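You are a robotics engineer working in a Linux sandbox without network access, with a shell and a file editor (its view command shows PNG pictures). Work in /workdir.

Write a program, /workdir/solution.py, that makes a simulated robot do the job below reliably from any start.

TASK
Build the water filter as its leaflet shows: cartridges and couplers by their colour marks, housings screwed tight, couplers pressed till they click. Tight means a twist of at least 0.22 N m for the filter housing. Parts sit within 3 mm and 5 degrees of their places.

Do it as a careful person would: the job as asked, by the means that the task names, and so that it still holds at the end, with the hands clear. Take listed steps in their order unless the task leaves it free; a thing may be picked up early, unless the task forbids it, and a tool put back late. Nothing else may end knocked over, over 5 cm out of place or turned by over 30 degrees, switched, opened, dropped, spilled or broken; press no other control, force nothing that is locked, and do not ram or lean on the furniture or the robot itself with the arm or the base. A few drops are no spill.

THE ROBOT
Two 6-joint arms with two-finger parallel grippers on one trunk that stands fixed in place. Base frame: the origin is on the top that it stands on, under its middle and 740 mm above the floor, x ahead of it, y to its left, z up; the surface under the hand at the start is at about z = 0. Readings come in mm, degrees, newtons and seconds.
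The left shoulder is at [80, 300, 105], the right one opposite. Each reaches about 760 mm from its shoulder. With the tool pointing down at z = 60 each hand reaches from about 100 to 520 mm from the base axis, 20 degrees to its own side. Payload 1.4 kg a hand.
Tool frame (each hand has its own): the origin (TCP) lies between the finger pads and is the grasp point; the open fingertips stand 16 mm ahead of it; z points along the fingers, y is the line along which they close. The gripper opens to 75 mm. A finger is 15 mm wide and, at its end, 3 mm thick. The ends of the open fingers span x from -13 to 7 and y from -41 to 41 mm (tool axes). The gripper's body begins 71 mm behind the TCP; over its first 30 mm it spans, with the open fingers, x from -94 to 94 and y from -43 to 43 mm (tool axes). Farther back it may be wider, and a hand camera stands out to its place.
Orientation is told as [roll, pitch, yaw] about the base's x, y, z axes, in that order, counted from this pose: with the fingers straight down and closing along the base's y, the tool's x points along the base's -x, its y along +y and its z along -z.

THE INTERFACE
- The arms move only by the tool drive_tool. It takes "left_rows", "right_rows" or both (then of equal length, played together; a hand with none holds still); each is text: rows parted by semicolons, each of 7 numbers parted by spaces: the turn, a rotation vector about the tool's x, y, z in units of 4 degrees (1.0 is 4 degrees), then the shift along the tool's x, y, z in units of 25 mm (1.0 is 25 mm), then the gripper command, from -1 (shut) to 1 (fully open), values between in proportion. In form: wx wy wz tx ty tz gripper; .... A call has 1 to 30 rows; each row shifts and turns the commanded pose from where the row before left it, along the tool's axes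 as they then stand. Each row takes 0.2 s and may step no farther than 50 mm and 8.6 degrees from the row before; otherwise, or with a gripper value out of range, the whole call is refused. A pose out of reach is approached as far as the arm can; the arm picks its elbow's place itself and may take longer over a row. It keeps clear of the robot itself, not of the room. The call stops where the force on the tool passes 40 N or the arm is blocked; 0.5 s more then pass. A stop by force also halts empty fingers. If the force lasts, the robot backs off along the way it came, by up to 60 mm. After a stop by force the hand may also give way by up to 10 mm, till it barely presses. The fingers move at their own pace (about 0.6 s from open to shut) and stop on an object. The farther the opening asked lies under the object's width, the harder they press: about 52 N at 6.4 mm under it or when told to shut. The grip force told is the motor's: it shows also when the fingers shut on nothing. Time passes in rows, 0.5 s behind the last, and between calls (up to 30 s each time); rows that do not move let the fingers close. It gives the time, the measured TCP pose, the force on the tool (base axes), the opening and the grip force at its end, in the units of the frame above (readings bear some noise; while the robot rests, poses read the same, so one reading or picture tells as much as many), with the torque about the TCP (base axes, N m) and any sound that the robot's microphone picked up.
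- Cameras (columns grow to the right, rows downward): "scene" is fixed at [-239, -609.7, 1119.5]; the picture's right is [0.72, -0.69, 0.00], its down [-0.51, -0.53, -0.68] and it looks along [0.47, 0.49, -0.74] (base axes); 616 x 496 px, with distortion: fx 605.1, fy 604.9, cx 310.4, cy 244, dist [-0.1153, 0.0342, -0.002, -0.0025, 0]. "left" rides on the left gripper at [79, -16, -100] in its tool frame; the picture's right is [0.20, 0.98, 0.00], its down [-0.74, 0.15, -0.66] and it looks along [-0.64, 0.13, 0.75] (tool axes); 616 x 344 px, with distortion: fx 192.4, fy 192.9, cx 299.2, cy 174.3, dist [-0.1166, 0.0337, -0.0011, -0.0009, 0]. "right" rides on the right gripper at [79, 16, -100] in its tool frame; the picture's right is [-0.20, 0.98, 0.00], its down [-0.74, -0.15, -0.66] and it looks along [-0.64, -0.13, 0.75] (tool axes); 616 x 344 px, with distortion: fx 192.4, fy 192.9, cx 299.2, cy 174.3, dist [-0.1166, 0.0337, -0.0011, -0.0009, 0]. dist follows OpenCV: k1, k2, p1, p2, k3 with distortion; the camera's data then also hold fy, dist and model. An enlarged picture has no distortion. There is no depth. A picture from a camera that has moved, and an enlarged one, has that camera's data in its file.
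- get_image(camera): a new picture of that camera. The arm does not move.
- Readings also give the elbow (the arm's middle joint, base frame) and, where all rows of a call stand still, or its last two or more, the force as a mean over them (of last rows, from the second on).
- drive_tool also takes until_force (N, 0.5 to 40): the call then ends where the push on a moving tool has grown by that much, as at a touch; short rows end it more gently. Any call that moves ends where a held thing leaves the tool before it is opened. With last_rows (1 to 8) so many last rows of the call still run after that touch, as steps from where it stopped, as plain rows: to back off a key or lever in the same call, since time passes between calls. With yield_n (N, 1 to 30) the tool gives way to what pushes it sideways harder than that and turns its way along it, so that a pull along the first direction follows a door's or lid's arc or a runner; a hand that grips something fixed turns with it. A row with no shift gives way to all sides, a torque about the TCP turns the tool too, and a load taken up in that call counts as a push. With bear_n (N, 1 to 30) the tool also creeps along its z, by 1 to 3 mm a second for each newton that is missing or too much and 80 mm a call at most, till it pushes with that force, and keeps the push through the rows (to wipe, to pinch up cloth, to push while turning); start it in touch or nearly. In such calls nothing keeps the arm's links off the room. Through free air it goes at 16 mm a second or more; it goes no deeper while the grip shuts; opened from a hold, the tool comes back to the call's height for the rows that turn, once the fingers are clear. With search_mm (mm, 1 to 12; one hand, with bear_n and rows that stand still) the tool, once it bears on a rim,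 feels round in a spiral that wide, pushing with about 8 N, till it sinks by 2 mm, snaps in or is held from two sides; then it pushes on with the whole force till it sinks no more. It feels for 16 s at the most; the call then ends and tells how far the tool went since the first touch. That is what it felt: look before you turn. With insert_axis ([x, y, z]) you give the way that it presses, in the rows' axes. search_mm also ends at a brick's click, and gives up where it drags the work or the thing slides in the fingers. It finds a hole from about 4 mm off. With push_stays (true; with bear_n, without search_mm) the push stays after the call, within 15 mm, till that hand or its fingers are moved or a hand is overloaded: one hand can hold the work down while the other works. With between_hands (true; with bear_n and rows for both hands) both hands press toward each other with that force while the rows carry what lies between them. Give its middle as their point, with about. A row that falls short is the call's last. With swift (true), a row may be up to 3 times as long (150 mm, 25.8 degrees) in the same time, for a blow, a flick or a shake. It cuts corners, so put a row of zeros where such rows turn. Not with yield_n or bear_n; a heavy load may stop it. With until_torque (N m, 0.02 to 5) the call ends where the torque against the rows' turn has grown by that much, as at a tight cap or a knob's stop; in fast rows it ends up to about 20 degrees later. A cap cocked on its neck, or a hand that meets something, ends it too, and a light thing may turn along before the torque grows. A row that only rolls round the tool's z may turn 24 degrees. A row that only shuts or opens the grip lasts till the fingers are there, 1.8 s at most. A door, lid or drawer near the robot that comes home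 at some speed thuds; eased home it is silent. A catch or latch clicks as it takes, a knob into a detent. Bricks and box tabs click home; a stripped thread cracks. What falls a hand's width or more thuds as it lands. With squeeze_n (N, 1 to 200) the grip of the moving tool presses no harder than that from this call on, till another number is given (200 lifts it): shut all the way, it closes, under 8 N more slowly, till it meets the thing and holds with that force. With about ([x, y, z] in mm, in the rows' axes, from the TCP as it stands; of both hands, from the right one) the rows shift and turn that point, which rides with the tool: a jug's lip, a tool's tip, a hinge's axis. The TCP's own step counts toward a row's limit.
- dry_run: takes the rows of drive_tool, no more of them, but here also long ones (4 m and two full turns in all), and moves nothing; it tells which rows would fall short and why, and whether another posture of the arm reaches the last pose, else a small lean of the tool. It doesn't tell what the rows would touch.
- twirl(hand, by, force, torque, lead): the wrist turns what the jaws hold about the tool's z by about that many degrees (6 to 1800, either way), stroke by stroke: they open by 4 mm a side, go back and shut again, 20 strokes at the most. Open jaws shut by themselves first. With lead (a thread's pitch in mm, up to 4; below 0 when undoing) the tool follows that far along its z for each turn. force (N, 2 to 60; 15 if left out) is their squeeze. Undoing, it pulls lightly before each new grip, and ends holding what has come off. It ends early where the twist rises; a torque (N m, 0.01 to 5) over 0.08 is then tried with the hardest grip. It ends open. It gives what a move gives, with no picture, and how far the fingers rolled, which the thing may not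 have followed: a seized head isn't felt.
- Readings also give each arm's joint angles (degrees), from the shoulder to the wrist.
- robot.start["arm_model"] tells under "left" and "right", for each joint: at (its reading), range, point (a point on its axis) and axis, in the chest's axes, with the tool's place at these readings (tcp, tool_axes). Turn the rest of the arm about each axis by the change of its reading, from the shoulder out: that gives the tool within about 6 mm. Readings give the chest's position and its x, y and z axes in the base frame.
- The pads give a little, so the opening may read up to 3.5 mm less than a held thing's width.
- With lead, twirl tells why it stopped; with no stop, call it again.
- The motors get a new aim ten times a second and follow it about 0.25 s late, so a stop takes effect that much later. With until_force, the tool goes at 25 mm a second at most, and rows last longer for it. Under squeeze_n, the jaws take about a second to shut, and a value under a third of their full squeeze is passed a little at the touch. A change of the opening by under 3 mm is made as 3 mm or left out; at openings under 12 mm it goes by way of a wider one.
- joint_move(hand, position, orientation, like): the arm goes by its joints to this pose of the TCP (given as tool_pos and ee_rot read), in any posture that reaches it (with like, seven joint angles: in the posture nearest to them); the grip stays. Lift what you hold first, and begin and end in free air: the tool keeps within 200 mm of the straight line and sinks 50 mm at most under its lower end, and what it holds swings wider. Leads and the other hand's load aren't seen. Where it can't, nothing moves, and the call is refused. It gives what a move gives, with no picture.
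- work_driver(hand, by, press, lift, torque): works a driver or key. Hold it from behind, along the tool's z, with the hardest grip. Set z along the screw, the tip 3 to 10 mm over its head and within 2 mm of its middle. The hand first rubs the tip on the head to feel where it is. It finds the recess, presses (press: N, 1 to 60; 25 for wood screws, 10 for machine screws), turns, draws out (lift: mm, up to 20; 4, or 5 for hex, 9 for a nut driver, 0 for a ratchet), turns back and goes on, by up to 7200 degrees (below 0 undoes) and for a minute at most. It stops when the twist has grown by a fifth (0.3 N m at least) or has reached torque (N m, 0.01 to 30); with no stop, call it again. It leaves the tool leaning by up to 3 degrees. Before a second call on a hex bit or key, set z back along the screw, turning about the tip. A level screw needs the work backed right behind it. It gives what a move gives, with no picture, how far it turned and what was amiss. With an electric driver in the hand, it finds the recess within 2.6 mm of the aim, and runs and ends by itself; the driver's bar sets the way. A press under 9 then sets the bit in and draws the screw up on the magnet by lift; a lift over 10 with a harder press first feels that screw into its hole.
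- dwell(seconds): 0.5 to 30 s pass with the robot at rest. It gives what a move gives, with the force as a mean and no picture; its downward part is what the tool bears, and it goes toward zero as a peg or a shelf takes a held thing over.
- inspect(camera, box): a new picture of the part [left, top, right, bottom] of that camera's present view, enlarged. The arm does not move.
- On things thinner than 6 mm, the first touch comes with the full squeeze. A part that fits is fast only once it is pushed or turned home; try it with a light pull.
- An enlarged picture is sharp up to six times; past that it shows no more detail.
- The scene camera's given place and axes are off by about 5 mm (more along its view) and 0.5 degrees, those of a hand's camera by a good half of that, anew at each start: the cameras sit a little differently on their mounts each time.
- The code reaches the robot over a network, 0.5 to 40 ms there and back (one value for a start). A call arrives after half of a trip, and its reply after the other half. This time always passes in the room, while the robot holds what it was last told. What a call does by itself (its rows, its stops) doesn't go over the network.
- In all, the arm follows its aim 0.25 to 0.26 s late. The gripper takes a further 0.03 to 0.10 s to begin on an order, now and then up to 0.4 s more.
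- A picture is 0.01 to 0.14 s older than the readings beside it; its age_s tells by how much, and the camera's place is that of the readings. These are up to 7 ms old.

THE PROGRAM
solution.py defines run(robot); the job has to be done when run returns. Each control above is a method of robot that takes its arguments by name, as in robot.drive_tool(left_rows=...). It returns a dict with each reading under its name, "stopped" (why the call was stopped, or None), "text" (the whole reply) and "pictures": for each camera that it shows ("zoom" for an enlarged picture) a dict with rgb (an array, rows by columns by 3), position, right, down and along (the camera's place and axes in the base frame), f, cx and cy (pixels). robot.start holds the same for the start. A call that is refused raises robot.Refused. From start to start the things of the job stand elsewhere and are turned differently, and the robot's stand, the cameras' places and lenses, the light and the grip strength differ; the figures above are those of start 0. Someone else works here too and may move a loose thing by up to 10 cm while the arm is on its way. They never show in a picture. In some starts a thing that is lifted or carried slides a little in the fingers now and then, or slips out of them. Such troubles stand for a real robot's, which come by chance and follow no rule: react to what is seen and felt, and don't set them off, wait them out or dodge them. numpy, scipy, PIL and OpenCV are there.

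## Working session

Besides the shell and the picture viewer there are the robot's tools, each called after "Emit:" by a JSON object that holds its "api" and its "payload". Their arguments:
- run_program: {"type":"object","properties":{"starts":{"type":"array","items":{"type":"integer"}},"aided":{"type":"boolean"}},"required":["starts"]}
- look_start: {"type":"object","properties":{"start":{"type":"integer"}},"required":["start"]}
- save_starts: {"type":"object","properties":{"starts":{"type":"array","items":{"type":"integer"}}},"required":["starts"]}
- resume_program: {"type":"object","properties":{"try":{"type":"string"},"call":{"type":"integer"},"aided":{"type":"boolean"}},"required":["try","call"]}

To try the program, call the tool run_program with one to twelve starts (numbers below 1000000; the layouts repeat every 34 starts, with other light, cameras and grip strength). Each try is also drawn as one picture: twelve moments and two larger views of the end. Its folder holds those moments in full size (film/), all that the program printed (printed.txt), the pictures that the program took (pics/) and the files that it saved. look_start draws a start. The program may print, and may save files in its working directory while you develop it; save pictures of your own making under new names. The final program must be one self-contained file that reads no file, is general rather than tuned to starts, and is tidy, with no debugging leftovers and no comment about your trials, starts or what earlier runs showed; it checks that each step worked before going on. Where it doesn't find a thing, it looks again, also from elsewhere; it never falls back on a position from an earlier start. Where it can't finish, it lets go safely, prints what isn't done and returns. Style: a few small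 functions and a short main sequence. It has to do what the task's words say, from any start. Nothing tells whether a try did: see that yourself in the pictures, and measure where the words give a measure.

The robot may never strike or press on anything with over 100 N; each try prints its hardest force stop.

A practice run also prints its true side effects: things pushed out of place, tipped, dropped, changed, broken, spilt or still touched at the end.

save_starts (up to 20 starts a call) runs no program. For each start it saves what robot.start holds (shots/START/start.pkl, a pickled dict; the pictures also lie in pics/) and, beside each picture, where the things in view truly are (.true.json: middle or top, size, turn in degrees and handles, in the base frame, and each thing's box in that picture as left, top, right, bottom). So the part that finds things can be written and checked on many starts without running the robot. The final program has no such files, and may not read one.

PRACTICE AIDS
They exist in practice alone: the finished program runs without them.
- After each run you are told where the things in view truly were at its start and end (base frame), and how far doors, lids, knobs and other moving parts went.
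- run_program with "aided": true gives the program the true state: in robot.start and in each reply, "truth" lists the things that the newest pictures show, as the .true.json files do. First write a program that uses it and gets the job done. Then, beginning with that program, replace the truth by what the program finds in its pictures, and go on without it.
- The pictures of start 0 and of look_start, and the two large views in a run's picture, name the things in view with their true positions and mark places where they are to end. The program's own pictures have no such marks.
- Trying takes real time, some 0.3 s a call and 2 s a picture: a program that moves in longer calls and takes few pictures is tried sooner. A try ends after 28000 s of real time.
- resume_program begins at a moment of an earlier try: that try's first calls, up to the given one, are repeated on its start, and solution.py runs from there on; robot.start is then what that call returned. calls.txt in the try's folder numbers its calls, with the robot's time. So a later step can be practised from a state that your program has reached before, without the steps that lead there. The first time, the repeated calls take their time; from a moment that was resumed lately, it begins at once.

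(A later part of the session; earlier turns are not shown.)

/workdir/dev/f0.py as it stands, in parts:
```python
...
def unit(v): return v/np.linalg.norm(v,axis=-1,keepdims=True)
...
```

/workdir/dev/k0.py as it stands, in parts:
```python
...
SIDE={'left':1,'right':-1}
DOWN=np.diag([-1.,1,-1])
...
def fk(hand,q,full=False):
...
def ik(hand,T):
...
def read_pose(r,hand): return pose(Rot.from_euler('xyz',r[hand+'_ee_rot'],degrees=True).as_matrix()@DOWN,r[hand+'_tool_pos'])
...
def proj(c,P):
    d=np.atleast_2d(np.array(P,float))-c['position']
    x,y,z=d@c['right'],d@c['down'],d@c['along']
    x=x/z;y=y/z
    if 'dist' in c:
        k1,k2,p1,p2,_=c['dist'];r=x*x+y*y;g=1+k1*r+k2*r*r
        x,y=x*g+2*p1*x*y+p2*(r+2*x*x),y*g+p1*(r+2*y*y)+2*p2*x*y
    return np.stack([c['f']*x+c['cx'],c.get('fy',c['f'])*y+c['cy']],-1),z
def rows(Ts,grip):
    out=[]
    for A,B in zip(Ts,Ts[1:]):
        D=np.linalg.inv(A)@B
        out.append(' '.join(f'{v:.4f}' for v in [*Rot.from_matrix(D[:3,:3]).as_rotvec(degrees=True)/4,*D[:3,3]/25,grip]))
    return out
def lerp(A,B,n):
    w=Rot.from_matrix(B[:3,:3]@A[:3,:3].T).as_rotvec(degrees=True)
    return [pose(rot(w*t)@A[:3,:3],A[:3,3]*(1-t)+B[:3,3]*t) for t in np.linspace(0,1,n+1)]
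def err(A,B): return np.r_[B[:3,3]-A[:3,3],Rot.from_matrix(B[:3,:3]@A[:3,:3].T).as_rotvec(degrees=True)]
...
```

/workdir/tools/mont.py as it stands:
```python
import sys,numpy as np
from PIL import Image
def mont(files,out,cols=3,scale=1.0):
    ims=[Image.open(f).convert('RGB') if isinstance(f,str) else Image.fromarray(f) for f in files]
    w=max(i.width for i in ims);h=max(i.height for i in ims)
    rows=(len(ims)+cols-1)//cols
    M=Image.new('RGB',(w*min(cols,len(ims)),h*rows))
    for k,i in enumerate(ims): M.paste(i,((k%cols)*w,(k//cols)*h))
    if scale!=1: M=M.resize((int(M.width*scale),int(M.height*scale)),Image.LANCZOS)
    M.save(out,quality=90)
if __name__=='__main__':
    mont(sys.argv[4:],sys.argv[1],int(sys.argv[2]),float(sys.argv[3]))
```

View /workdir/pics/a.jpg

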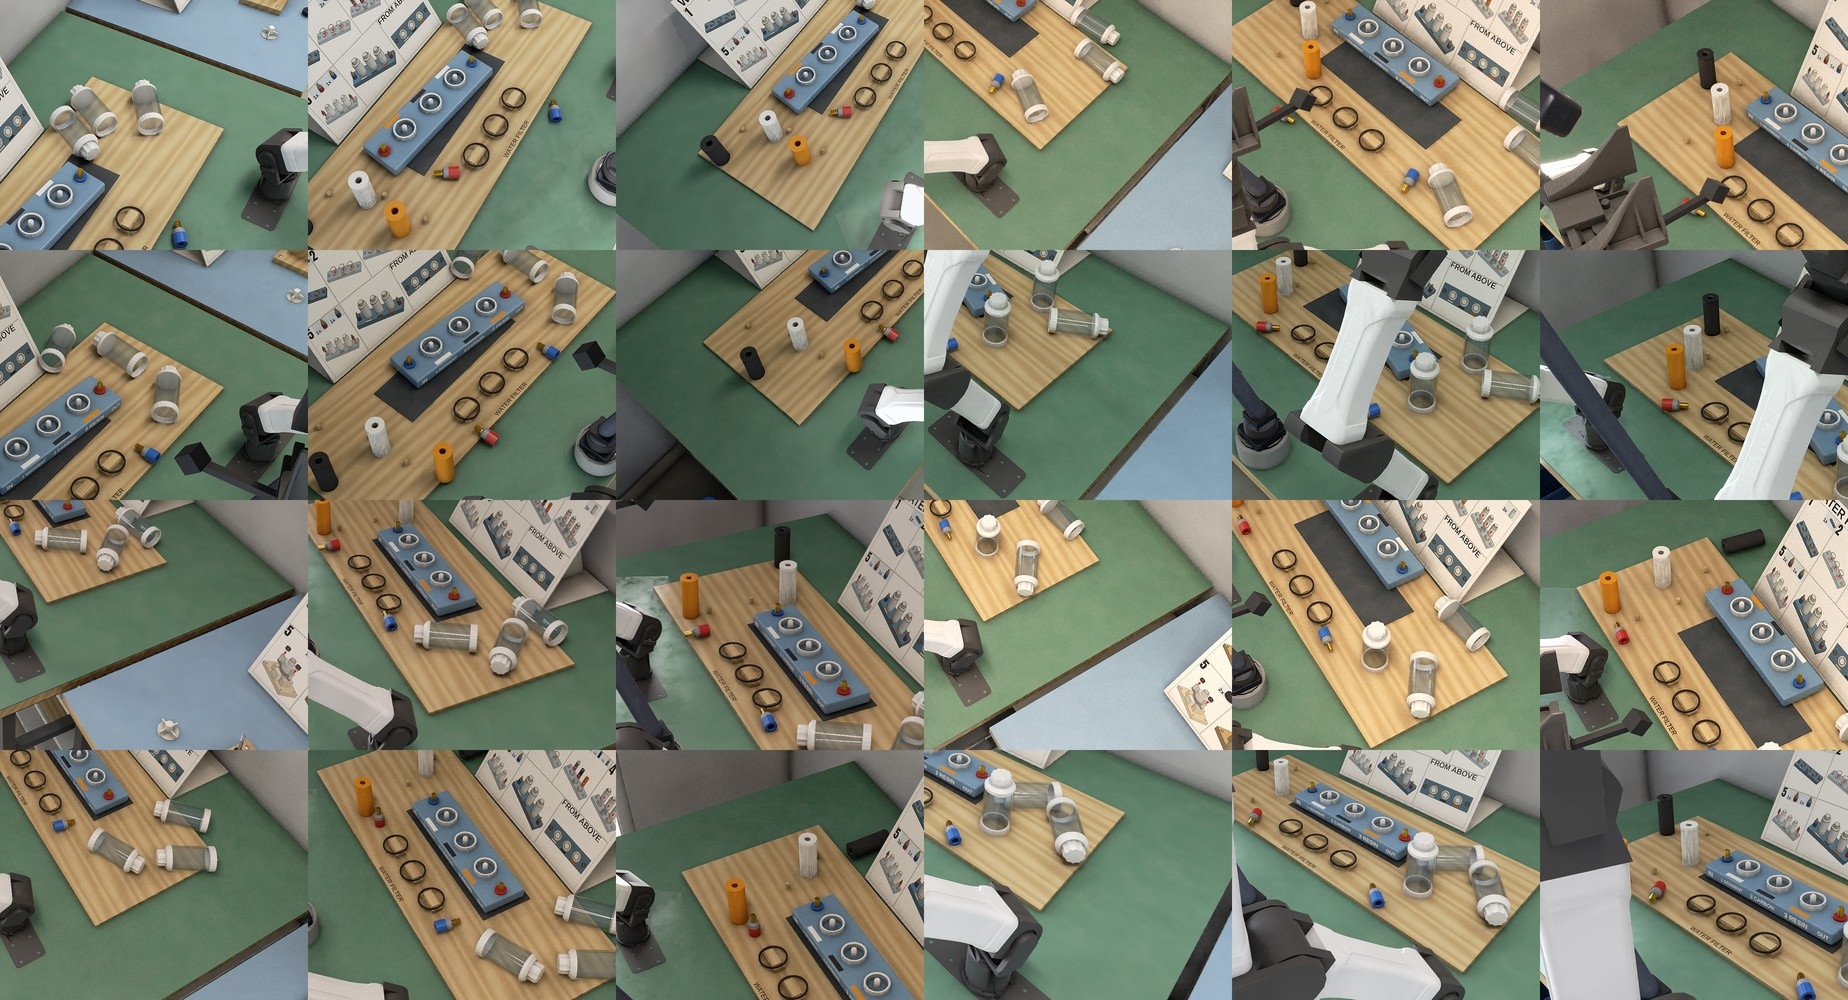

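```bash
cd /workdir
python3 - <<'E'
import sys,pickle,glob,os; sys.path+=['dev','tools']
from f0 import *
from mont import mont
W={'scene':[],'left':[],'right':[]}
for s in sorted(map(int,os.listdir('shots'))):
    d=pickle.load(open(f'shots/{s}/start.pkl','rb'))
    for k in W:
        I=d['pictures'][k]['rgb'].reshape(-1,3).astype(float); L=np.log(I+6)
        m=(L[:,0]-L[:,2]>.35)&(L[:,0]-L[:,2]<1)&(L[:,0]-L[:,1]>.03)&(L[:,1]-L[:,2]>.2)&(I[:,0]>70)
        c=np.median(L[m],0); W[k].append([m.mean(),np.exp(c[1])-6,c[0]-c[1],c[1]-c[2]])
for k in W: print(k); print(np.percentile(W[k],[0,10,50,90,100],axis=0))
ims=[]
for f in sorted(glob.glob('runs/008*/log.pkl')):
    sc,truth,tiles,close=pickle.load(open(f,'rb'))
    for t,c in close:
        if t['name']=='filter housing' and t['tilt']==90 or 'coupler' in t['name'] and t['tilt']==90:
            ims.append((t,c))
# side-on rectified views
out=[]
for t,c in ims:
    v=unit(c['position']-t['centre']); a=np.array([np.sin(np.radians(t['yaw'])),-np.cos(np.radians(t['yaw'])),0]); 
    for nm,aa in (('sin',a),('cos',np.array([np.cos(np.radians(t['yaw'])),np.sin(np.radians(t['yaw'])),0]))):
        if abs(aa@v)<.13 and nm=='cos':
            b=unit(np.cross(v,aa)); s=.25 if 'hous' in t['name'] else .125
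            Z,U=np.meshgrid((np.arange(660)-330)*s,(np.arange(360)-180)*s)
            P=np.array(t['centre'])+Z[...,None]*aa+U[...,None]*b
            im=cv2.remap(c['rgb'],proj(c,P.reshape(-1,3))[0].reshape(*Z.shape,2).astype('f4'),None,2)
            im[::40,::4]=(255,0,255); im[::4,::40]=(255,0,255); out.append(im); print(t['name'],t['yaw'],aa@v)
mont(out[:9],'pics/a.jpg',3,1)
E
```

```text
scene
[[  0.04  84.     0.11   0.28]
 [  0.05  94.     0.14   0.3 ]
 [  0.07 118.     0.19   0.36]
 [  0.1  143.6    0.23   0.39]
 [  0.12 160.     0.25   0.41]]
left
[[  0.1  100.     0.1    0.26]
 [  0.17 115.     0.14   0.27]
 [  0.21 136.     0.17   0.33]
 [  0.24 162.     0.2    0.35]
 [  0.33 172.     0.33   0.41]]
right
[[  0.13 103.     0.15   0.27]
 [  0.14 114.     0.16   0.32]
 [  0.17 128.     0.19   0.37]
 [  0.2  157.6    0.24   0.4 ]
 [  0.24 181.     0.25   0.45]]
filter housing 31.0 0.008527789270172061
filter housing 147.0 -0.022392697685961204
filter housing -48.0 -0.016254160393140236
filter housing 141.0 0.12556562773372099
```

View /workdir/pics/a.jpg

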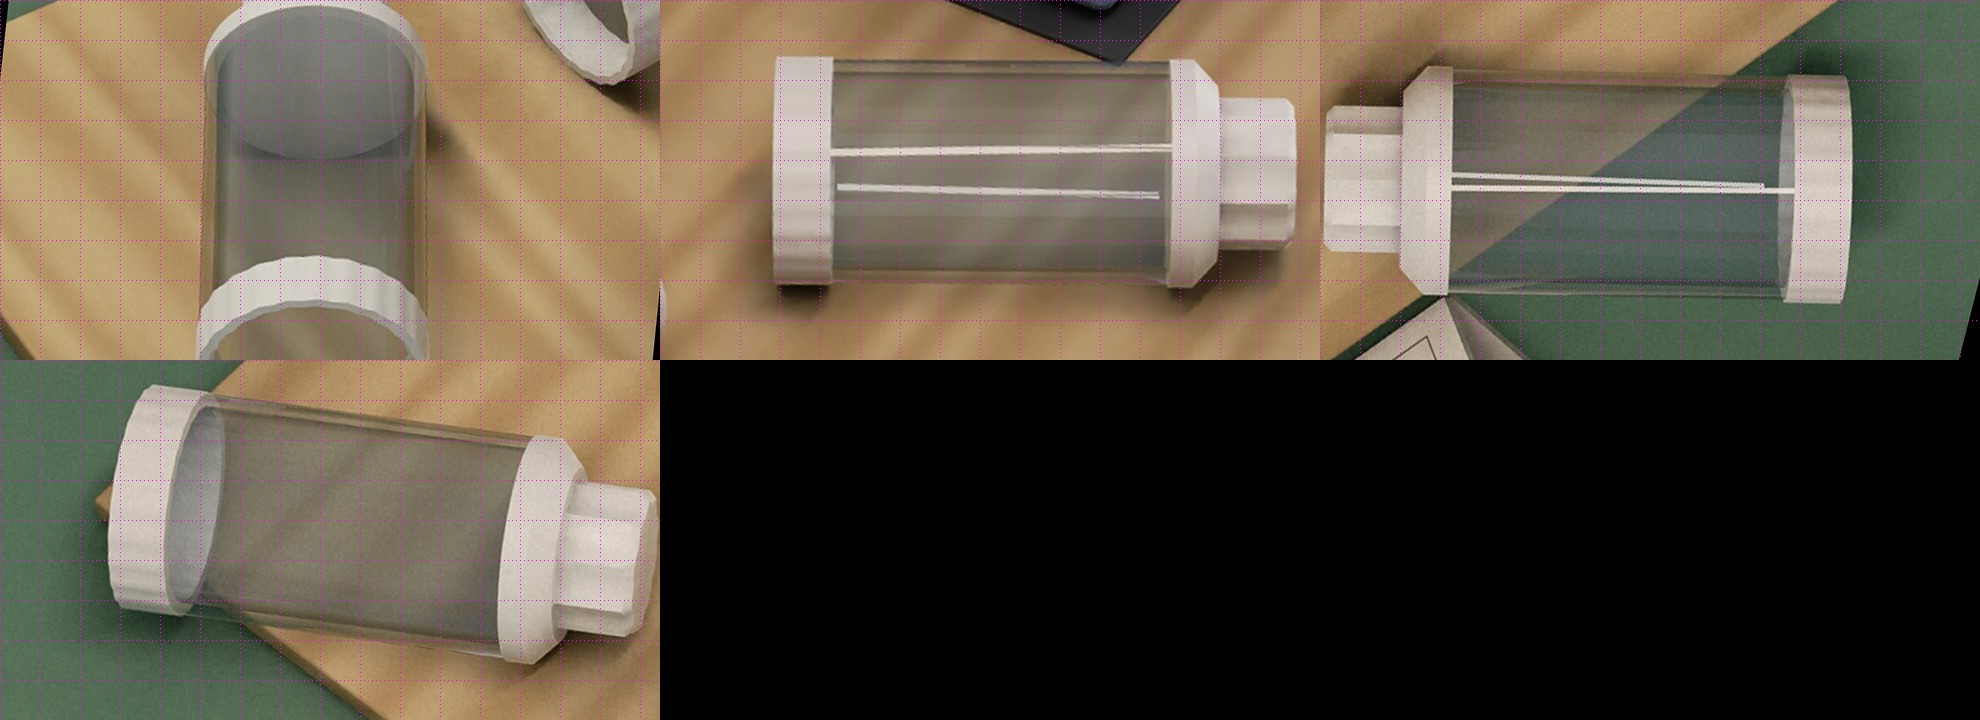

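```bash
cd /workdir
cat > dev/e4.py <<'E'
def run(robot):
    rng=np.random.default_rng(1)
    r=robot.start
    cmd={h:read_pose(r,h) for h in SIDE}
    def go(Q):
        R={h:rows([cmd[h]]+[fk(h,q) for q in Q],1) for h in SIDE}
        r=robot.drive_tool(**{h+'_rows':';'.join(R[h]) for h in SIDE})
        for h in SIDE: cmd[h]=fk(h,Q[-1])
        return r
    q=np.array([0,10,75,72,90,0.]); 
    for h in SIDE:
        T=fk(h,q); robot.drive_tool(**{h+'_rows':';'.join(rows(lerp(cmd[h],T,8),1))})
        robot.joint_move(hand=h,position=list(T[:3,3]),orientation=list(Rot.from_matrix(T[:3,:3]@DOWN).as_euler('xyz',degrees=True))); cmd[h]=T
    q0=np.array([35,35,50,68,85,10.]); go(np.linspace(q,q0,20)); q=q0
    band=np.array([.5,1.4,1.2,1.2,1.1,1.0]); out={}
    alt=np.array([1,1,-1,1,1,1])
    def wig(a0,a1,n,hold,sg): return [band*sg*a*(-1)**k*f for k,a in enumerate(np.linspace(a0,a1,n)) for f in hold]
    V={'slow12':wig(1.7,.6,12,(0,1),1),'slow7':wig(1.4,.8,7,(0,1),1),'slow7alt':wig(1.4,.8,7,(0,1),alt),'sq8':wig(1.2,.6,8,(1,1),1),'sq8alt':wig(1.2,.6,8,(1,1),alt),
       'fast14':wig(1.7,.7,14,(1,),1),'fast14alt':wig(1.7,.7,14,(1,),alt),'fast24alt':wig(1.7,.7,24,(1,),alt),'fast14small':wig(1.3,.7,14,(1,),alt)}
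    for k,W in V.items():
        E={h:[] for h in SIDE}
        for i in range(10):
            q=q0+rng.uniform(-1,1,6)*.6
            r=go([q]+[q+w for w in W]+[q])
            for h in SIDE: E[h].append(np.r_[ik(h,read_pose(r,h))-q,err(cmd[h],read_pose(r,h))[:3]])
        for h in SIDE: out[k,h]=np.array(E[h])
    pickle.dump(out,open('log.pkl','wb'))
E
cat dev/k0.py dev/e4.py > solution.py
```

```text
(no output)
```

Emit:
{"api": "run_program", "payload": {"starts": [3,5], "aided": true}}

```text
start 3: the program crashed; ended at 138 s after 36 calls; force stops 0; side effects: none; picture: runs/009_start3/film.png
truly, at the start (base frame, mm): filter base middle [404.0, 10.0, 38.0], turned -90.0 degrees; seal ring middle [274.0, 95.0, 23.0], turned -90.0 degrees; sediment cartridge middle [359.0, 323.0, 57.0], turned -74.0 degrees; seal ring middle [274.0, 10.0, 23.0], turned -90.0 degrees; carbon cartridge middle [469.0, 375.0, 57.0], turned 55.0 degrees; seal ring middle [274.0, -75.0, 23.0], turned -90.0 degrees; resin cartridge middle [177.0, 208.0, 48.0], turned -174.0 degrees; filter housing middle [462.0, -257.0, 38.0], turned 85.0 degrees; filter housing middle [372.0, -357.0, 38.0], turned 68.0 degrees; filter housing middle [292.0, -197.0, 38.0], turned -14.0 degrees; inlet coupler middle [194.0, -185.0, 14.0], turned -113.0 degrees; outlet coupler middle [192.0, 143.0, 14.0], turned 170.0 degrees; water filter board middle [379.0, 10.0, 12.0], turned -90.0 degrees; water filter leaflet middle [651.0, -26.0, 133.0], turned -90.0 degrees
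truly, at the end (base frame, mm): filter base middle [404.0, 10.0, 38.0], turned -90.0 degrees; seal ring middle [274.0, 95.0, 23.0], turned -90.0 degrees; sediment cartridge middle [359.0, 323.0, 57.0], turned -74.0 degrees; seal ring middle [274.0, 10.0, 23.0], turned -90.0 degrees; carbon cartridge middle [469.0, 375.0, 57.0], turned 55.0 degrees; seal ring middle [274.0, -75.0, 23.0], turned -90.0 degrees; resin cartridge middle [177.0, 208.0, 48.0], turned -174.0 degrees; filter housing middle [462.0, -257.0, 38.0], turned 85.0 degrees; filter housing middle [372.0, -357.0, 38.0], turned 68.0 degrees; filter housing middle [292.0, -197.0, 38.0], turned -14.0 degrees; inlet coupler middle [194.0, -185.0, 14.0], turned -113.0 degrees; outlet coupler middle [192.0, 143.0, 14.0], turned 170.0 degrees; water filter board middle [379.0, 10.0, 12.0], turned -90.0 degrees; water filter leaflet middle [651.0, -26.0, 133.0], turned -90.0 degrees
Traceback (most recent call last):
  File "solution.py", line 81, in run
    r=go([q]+[q+w for w in W]+[q])
  File "solution.py", line 64, in go
    r=robot.drive_tool(**{h+'_rows':';'.join(R[h]) for h in SIDE})
Refused: row 4 steps farther than a row can; nothing moved

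start 5: the program crashed; ended at 138 s after 36 calls; force stops 0; side effects: none; picture: runs/009_start5/film.png
truly, at the start (base frame, mm): filter base middle [394.0, 0.0, 38.0], turned -89.0 degrees; seal ring middle [263.0, 83.0, 23.0], turned -89.0 degrees; sediment cartridge middle [409.0, 289.0, 57.0], turned 151.0 degrees; seal ring middle [264.0, -2.0, 23.0], turned -89.0 degrees; carbon cartridge middle [488.0, 360.0, 57.0], turned -172.0 degrees; seal ring middle [266.0, -87.0, 23.0], turned -89.0 degrees; resin cartridge middle [254.0, 229.0, 57.0], turned -3.0 degrees; filter housing middle [507.0, -294.0, 37.0], turned 71.0 degrees; filter housing middle [398.0, -354.0, 38.0], turned 112.0 degrees; filter housing middle [298.0, -298.0, 38.0], turned -31.0 degrees; inlet coupler middle [167.0, -200.0, 12.0], turned 153.0 degrees; outlet coupler middle [220.0, 134.0, 21.0], turned -106.0 degrees; water filter board middle [369.0, 0.0, 12.0], turned -89.0 degrees; water filter leaflet middle [651.0, -8.0, 133.0], turned -91.0 degrees
truly, at the end (base frame, mm): filter base middle [394.0, 0.0, 38.0], turned -89.0 degrees; seal ring middle [263.0, 83.0, 23.0], turned -89.0 degrees; sediment cartridge middle [409.0, 289.0, 57.0], turned 151.0 degrees; seal ring middle [264.0, -2.0, 23.0], turned -89.0 degrees; carbon cartridge middle [488.0, 360.0, 57.0], turned -172.0 degrees; resin cartridge middle [254.0, 229.0, 57.0], turned -3.0 degrees; filter housing middle [507.0, -294.0, 37.0], turned 71.0 degrees; filter housing middle [398.0, -354.0, 38.0], turned 112.0 degrees; filter housing middle [298.0, -298.0, 38.0], turned -31.0 degrees; outlet coupler middle [220.0, 134.0, 21.0], turned -106.0 degrees; water filter board middle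 [369.0, 0.0, 12.0], turned -89.0 degrees; water filter leaflet middle [651.0, -8.0, 133.0], turned -91.0 degrees
Traceback (most recent call last):
  File "solution.py", line 81, in run
    r=go([q]+[q+w for w in W]+[q])
  File "solution.py", line 64, in go
    r=robot.drive_tool(**{h+'_rows':';'.join(R[h]) for h in SIDE})
Refused: row 4 steps farther than a row can; nothing moved
```

```bash
cd /workdir; python3 - <<'E'
import pickle,glob,numpy as np
np.set_printoptions(precision=2,suppress=True,linewidth=170)
L=[pickle.load(open(f,'rb')) for f in glob.glob('runs/009*/log.pkl')]
for k in dict.fromkeys(k for k,h in L[0]):
    print(k.ljust(12),'sd',np.mean([o[k,h].std(0) for o in L for h in('left','right')],0),'tip sd',np.array([np.linalg.norm(o[k,h].std(0)[6:]) for o in L for h in('left','right')]))
for o in L:
    for h in('left','right'): print(o['slow12',h].mean(0),o['fast14alt',h].mean(0))
E
```

```text
Traceback (most recent call last):
  File "<stdin>", line 4, in <module>
IndexError: list index out of range
```

```bash
cd /workdir; python3 - <<'E'
s=open('dev/e4.py').read()
s=s.replace("'sq8':wig(1.2,.6,8,(1,1),1),","").replace("'fast14':wig(1.7,.7,14,(1,),1),","'fast14b':wig(1.7,.7,14,(1,),np.array([1,-1,1,1,-1,1])),'fast14c':wig(1.7,.7,14,(1,),np.array([1,1,1,-1,1,1])),")
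s=s.replace("for h in SIDE})\n        for h","for h in SIDE})\n        for h").replace("            r=go([q]+[q+w for w in W]+[q])\n","            try: r=go([q]+[q+w for w in W]+[q])\n            except robot.Refused: print(k); E={h:np.zeros((2,9)) for h in SIDE}; break\n")
open('dev/e4.py','w').write(s)
E
cat dev/k0.py dev/e4.py > solution.py
```

```text
(no output)
```

Emit:
{"api": "run_program", "payload": {"starts": [5], "aided": true}}

```text
start 5: the program ran to its end; ended at 349 s after 86 calls; force stops 0; side effects: none; picture: runs/010_start5/film.png
truly, at the start (base frame, mm): filter base middle [394.0, 0.0, 38.0], turned -89.0 degrees; seal ring middle [263.0, 83.0, 23.0], turned -89.0 degrees; sediment cartridge middle [409.0, 289.0, 57.0], turned 151.0 degrees; seal ring middle [264.0, -2.0, 23.0], turned -89.0 degrees; carbon cartridge middle [488.0, 360.0, 57.0], turned -172.0 degrees; seal ring middle [266.0, -87.0, 23.0], turned -89.0 degrees; resin cartridge middle [254.0, 229.0, 57.0], turned -3.0 degrees; filter housing middle [507.0, -294.0, 37.0], turned 71.0 degrees; filter housing middle [398.0, -354.0, 38.0], turned 112.0 degrees; filter housing middle [298.0, -298.0, 38.0], turned -31.0 degrees; inlet coupler middle [167.0, -200.0, 12.0], turned 153.0 degrees; outlet coupler middle [220.0, 134.0, 21.0], turned -106.0 degrees; water filter board middle [369.0, 0.0, 12.0], turned -89.0 degrees; water filter leaflet middle [651.0, -8.0, 133.0], turned -91.0 degrees
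truly, at the end (base frame, mm): filter base middle [394.0, 0.0, 38.0], turned -89.0 degrees; seal ring middle [263.0, 83.0, 23.0], turned -89.0 degrees; sediment cartridge middle [409.0, 289.0, 57.0], turned 151.0 degrees; seal ring middle [264.0, -2.0, 23.0], turned -89.0 degrees; carbon cartridge middle [488.0, 360.0, 57.0], turned -172.0 degrees; resin cartridge middle [254.0, 229.0, 57.0], turned -3.0 degrees; filter housing middle [507.0, -294.0, 37.0], turned 71.0 degrees; filter housing middle [398.0, -354.0, 38.0], turned 112.0 degrees; filter housing middle [298.0, -298.0, 38.0], turned -31.0 degrees; outlet coupler middle [220.0, 134.0, 21.0], turned -106.0 degrees; water filter board middle [369.0, 0.0, 12.0], turned -89.0 degrees; water filter leaflet middle [651.0, -8.0, 133.0], turned -91.0 degrees
fast14c
```

```bash
cd /workdir; python3 - <<'E'
import pickle,glob,numpy as np
np.set_printoptions(precision=2,suppress=True,linewidth=170)
L=[pickle.load(open(f,'rb')) for f in glob.glob('runs/010*/log.pkl')]
for k in dict.fromkeys(k for k,h in L[0]):
    print(k.ljust(12),'sd',np.mean([o[k,h].std(0) for o in L for h in('left','right')],0),'tip sd',np.array([np.linalg.norm(o[k,h].std(0)[6:]) for o in L for h in('left','right')]))
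for o in L:
    for h in('left','right'): print(o['slow12',h].mean(0),o['fast14alt',h].mean(0))
E
```

```text
slow12       sd [0.15 0.24 0.37 0.31 0.27 0.15 1.26 2.01 1.89] tip sd [2.8  3.31]
slow7        sd [0.16 0.32 0.31 0.34 0.27 0.14 1.26 2.05 2.66] tip sd [3.68 3.56]
slow7alt     sd [0.18 0.27 0.34 0.25 0.25 0.11 1.24 1.79 2.02] tip sd [2.99 2.95]
sq8alt       sd [0.2  0.34 0.39 0.18 0.24 0.12 1.12 2.23 1.59] tip sd [3.04 2.87]
fast14b      sd [0.19 0.35 0.47 0.32 0.23 0.1  0.71 2.21 1.96] tip sd [3.04 3.03]
fast14c      sd [0. 0. 0. 0. 0. 0. 0. 0. 0.] tip sd [0. 0.]
fast14alt    sd [0.18 0.3  0.24 0.26 0.22 0.1  1.44 1.6  2.32] tip sd [3.1  3.22]
fast24alt    sd [0.12 0.2  0.3  0.27 0.19 0.09 0.78 1.3  1.08] tip sd [1.86 1.88]
fast14small  sd [0.19 0.28 0.24 0.34 0.28 0.12 1.36 1.89 2.86] tip sd [3.89 3.5 ]
[-5.85 -4.43  4.06  2.07  3.65 -0.26 11.95 61.45  9.58] [-5.78 -4.31  4.23  2.06  3.81 -0.04 11.57 61.31  7.75]
[ -5.77  -4.33   4.69   1.45   3.4   -0.16  12.13 -59.72   6.33] [ -5.77  -4.37   4.59   1.85   3.44  -0.15  10.85 -60.47   6.65]
```

```bash
cd /workdir; sed -i 's/q0=np.array(\[35,35,50,68,85,10.\])/q0=np.array([5,25,55,68,85,10.])/' dev/e4.py; cat dev/k0.py dev/e4.py > solution.py
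```

```text
(no output)
```

Emit:
{"api": "run_program", "payload": {"starts": [3], "aided": true}}

```text
start 3: the program ran to its end; ended at 354 s after 86 calls; force stops 0; side effects: none; picture: runs/011_start3/film.png
truly, at the start (base frame, mm): filter base middle [404.0, 10.0, 38.0], turned -90.0 degrees; seal ring middle [274.0, 95.0, 23.0], turned -90.0 degrees; sediment cartridge middle [359.0, 323.0, 57.0], turned -74.0 degrees; seal ring middle [274.0, 10.0, 23.0], turned -90.0 degrees; carbon cartridge middle [469.0, 375.0, 57.0], turned 55.0 degrees; seal ring middle [274.0, -75.0, 23.0], turned -90.0 degrees; resin cartridge middle [177.0, 208.0, 48.0], turned -174.0 degrees; filter housing middle [462.0, -257.0, 38.0], turned 85.0 degrees; filter housing middle [372.0, -357.0, 38.0], turned 68.0 degrees; filter housing middle [292.0, -197.0, 38.0], turned -14.0 degrees; inlet coupler middle [194.0, -185.0, 14.0], turned -113.0 degrees; outlet coupler middle [192.0, 143.0, 14.0], turned 170.0 degrees; water filter board middle [379.0, 10.0, 12.0], turned -90.0 degrees; water filter leaflet middle [651.0, -26.0, 133.0], turned -90.0 degrees
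truly, at the end (base frame, mm): filter base middle [404.0, 10.0, 38.0], turned -90.0 degrees; seal ring middle [274.0, 95.0, 23.0], turned -90.0 degrees; sediment cartridge middle [359.0, 323.0, 57.0], turned -74.0 degrees; seal ring middle [274.0, 10.0, 23.0], turned -90.0 degrees; carbon cartridge middle [469.0, 375.0, 57.0], turned 55.0 degrees; seal ring middle [274.0, -75.0, 23.0], turned -90.0 degrees; resin cartridge middle [177.0, 208.0, 48.0], turned -174.0 degrees; filter housing middle [462.0, -257.0, 38.0], turned 85.0 degrees; filter housing middle [372.0, -357.0, 38.0], turned 68.0 degrees; filter housing middle [292.0, -197.0, 38.0], turned -14.0 degrees; inlet coupler middle [194.0, -185.0, 14.0], turned -113.0 degrees; outlet coupler middle [192.0, 143.0, 14.0], turned 170.0 degrees; water filter leaflet middle [651.0, -26.0, 133.0], turned -90.0 degrees; water filter board middle [379.0, 10.0, 12.0], turned -90.0 degrees
fast14c
```

```bash
cd /workdir; python3 - <<'E'
import pickle,glob,numpy as np
np.set_printoptions(precision=2,suppress=True,linewidth=170)
L=[pickle.load(open(f,'rb')) for f in glob.glob('runs/011*/log.pkl')]
for k in dict.fromkeys(k for k,h in L[0]):
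    print(k.ljust(12),'sd',np.mean([o[k,h].std(0) for o in L for h in('left','right')],0),'tip sd',np.array([np.linalg.norm(o[k,h].std(0)[6:]) for o in L for h in('left','right')]))
for o in L:
    for h in('left','right'): print(o['slow12',h].mean(0),o['fast14alt',h].mean(0))
E
```

```text
slow12       sd [0.1  0.22 0.5  0.29 0.07 0.09 0.83 0.72 2.56] tip sd [2.05 3.53]
slow7        sd [0.09 0.21 0.5  0.25 0.1  0.12 0.86 0.73 2.8 ] tip sd [2.94 3.1 ]
slow7alt     sd [0.06 0.24 0.32 0.17 0.08 0.08 0.75 0.49 2.25] tip sd [2.32 2.57]
sq8alt       sd [0.07 0.24 0.48 0.23 0.08 0.09 0.7  0.5  2.37] tip sd [2.16 2.9 ]
fast14b      sd [0.15 0.3  0.48 0.26 0.15 0.14 1.04 1.15 2.56] tip sd [2.37 3.63]
fast14c      sd [0. 0. 0. 0. 0. 0. 0. 0. 0.] tip sd [0. 0.]
fast14alt    sd [0.13 0.24 0.26 0.22 0.13 0.13 0.85 1.13 2.38] tip sd [3.28 2.31]
fast24alt    sd [0.13 0.2  0.33 0.21 0.14 0.12 1.02 0.98 2.25] tip sd [1.99 3.34]
fast14small  sd [0.15 0.24 0.27 0.24 0.23 0.14 0.7  1.27 2.5 ] tip sd [2.75 3.03]
[-0.09  0.19  0.28 -0.11  0.01 -0.11  0.26  0.82 -2.85] [-0.02  0.11  0.93 -0.29  0.16 -0.02 -0.6   0.66 -5.67]
[-0.02  0.14  0.29 -0.11  0.03 -0.06  0.05 -0.25 -2.54] [-0.05  0.16  1.02 -0.29  0.13  0.05 -0.65 -0.77 -6.52]
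```

```bash
cd /workdir
python3 - <<'E'
s=open('dev/e4.py').read()
a=s.index("    V={"); b=s.index("    for k,W")
s=s[:a]+'''    def ramp(a,n,sg,prof=lambda t:t): return [-band*sg*a*.5,-band*sg*a,-band*sg*a]+[band*sg*(-a+(a+.9)*prof(t)) for t in np.arange(1,n+1)/n]
    ease=lambda t:1-(1-t)**2
    s2=np.array([1,1,1,-1,1,1])
    V={'r3':ramp(2,3,alt),'r6':ramp(2,6,alt),'r12':ramp(2,12,alt),'e6':ramp(2,6,alt,ease),'e12':ramp(2,12,alt,ease),'r6big':ramp(3,6,alt),'r6s2':ramp(2,6,s2),'r3s2':ramp(2,3,s2),'r6same':ramp(2,6,1)}
'''+s[b:]
s=s.replace("[q+w for w in W]+[q])","[q+w for w in W])").replace("err(cmd[h],","err(fk(h,q),")
open('dev/e4.py','w').write(s)
E
cat dev/k0.py dev/e4.py > solution.py
```

```text
(no output)
```

Emit:
{"api": "run_program", "payload": {"starts": [3], "aided": true}}

```text
start 3: the program ran to its end; ended at 252 s after 95 calls; force stops 0; side effects: none; picture: runs/012_start3/film.png
truly, at the start (base frame, mm): filter base middle [404.0, 10.0, 38.0], turned -90.0 degrees; seal ring middle [274.0, 95.0, 23.0], turned -90.0 degrees; sediment cartridge middle [359.0, 323.0, 57.0], turned -74.0 degrees; seal ring middle [274.0, 10.0, 23.0], turned -90.0 degrees; carbon cartridge middle [469.0, 375.0, 57.0], turned 55.0 degrees; seal ring middle [274.0, -75.0, 23.0], turned -90.0 degrees; resin cartridge middle [177.0, 208.0, 48.0], turned -174.0 degrees; filter housing middle [462.0, -257.0, 38.0], turned 85.0 degrees; filter housing middle [372.0, -357.0, 38.0], turned 68.0 degrees; filter housing middle [292.0, -197.0, 38.0], turned -14.0 degrees; inlet coupler middle [194.0, -185.0, 14.0], turned -113.0 degrees; outlet coupler middle [192.0, 143.0, 14.0], turned 170.0 degrees; water filter board middle [379.0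, 10.0, 12.0], turned -90.0 degrees; water filter leaflet middle [651.0, -26.0, 133.0], turned -90.0 degrees
truly, at the end (base frame, mm): filter base middle [404.0, 10.0, 38.0], turned -90.0 degrees; seal ring middle [274.0, 95.0, 23.0], turned -90.0 degrees; sediment cartridge middle [359.0, 323.0, 57.0], turned -74.0 degrees; seal ring middle [274.0, 10.0, 23.0], turned -90.0 degrees; carbon cartridge middle [469.0, 375.0, 57.0], turned 55.0 degrees; seal ring middle [274.0, -75.0, 23.0], turned -90.0 degrees; resin cartridge middle [177.0, 208.0, 48.0], turned -174.0 degrees; filter housing middle [462.0, -257.0, 38.0], turned 85.0 degrees; filter housing middle [372.0, -357.0, 38.0], turned 68.0 degrees; filter housing middle [292.0, -197.0, 38.0], turned -14.0 degrees; inlet coupler middle [194.0, -185.0, 14.0], turned -113.0 degrees; outlet coupler middle [192.0, 143.0, 14.0], turned 170.0 degrees; water filter leaflet middle [651.0, -26.0, 133.0], turned -90.0 degrees; water filter board middle [379.0, 10.0, 12.0], turned -90.0 degrees
```

```bash
cd /workdir; python3 - <<'E'
import pickle,glob,numpy as np
np.set_printoptions(precision=2,suppress=True,linewidth=170)
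L=[pickle.load(open(f,'rb')) for f in glob.glob('runs/012*/log.pkl')]
for k in dict.fromkeys(k for k,h in L[0]):
    print(k.ljust(8),'sd',np.mean([o[k,h].std(0) for o in L for h in('left','right')],0),'mean',L[0][k,'left'].mean(0)[:6])
print(L[0]['r6','left'][:,:6])
E
```

```text
r3       sd [0.12 0.24 0.43 0.23 0.11 0.08 0.78 0.84 1.18] mean [ 0.05 -0.03  0.44 -0.21  0.07  0.07]
r6       sd [0.07 0.28 0.48 0.28 0.11 0.12 0.57 0.44 1.06] mean [-0.01  0.08  0.25 -0.09  0.11  0.13]
r12      sd [0.14 0.33 0.47 0.22 0.11 0.14 1.2  0.89 0.71] mean [-0.11  0.45 -0.16 -0.07  0.12 -0.03]
e6       sd [0.09 0.21 0.41 0.31 0.1  0.09 0.56 0.54 1.23] mean [-0.19  0.64 -0.26 -0.14  0.11 -0.09]
e12      sd [0.08 0.26 0.44 0.28 0.15 0.12 0.55 0.45 0.91] mean [-0.19  0.56 -0.15 -0.05  0.16 -0.14]
r6big    sd [0.1  0.23 0.44 0.25 0.11 0.14 0.68 0.72 0.76] mean [-0.18  0.4   0.28 -0.28  0.   -0.08]
r6s2     sd [0.13 0.2  0.31 0.2  0.14 0.22 0.72 0.81 0.71] mean [-0.14  0.66 -0.16  0.15  0.11 -0.09]
r3s2     sd [0.13 0.45 0.76 0.44 0.13 0.16 1.21 0.96 1.03] mean [-0.16  0.84 -0.14  0.2   0.07 -0.14]
r6same   sd [0.1  0.31 0.51 0.24 0.09 0.1  0.93 0.73 0.69] mean [ 0.    0.72 -0.38  0.31  0.24 -0.  ]
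[[ 0.08  0.96 -1.13  0.85  0.16  0.14]
 [-0.14 -0.18  0.49 -0.43  0.1  -0.03]
 [-0.06  0.1   0.2  -0.03  0.05  0.09]
 [ 0.07 -0.01  0.41 -0.16  0.05  0.27]
 [-0.03  0.3   0.03  0.01  0.11  0.18]
 [ 0.06 -0.3   0.32 -0.17  0.14  0.13]
 [ 0.02 -0.12  0.67 -0.26  0.29  0.17]
 [ 0.05 -0.27  1.05 -0.57  0.14  0.32]
 [-0.04  0.19  0.16 -0.07  0.01  0.01]
 [-0.14  0.12  0.27 -0.06  0.01  0.01]]
```

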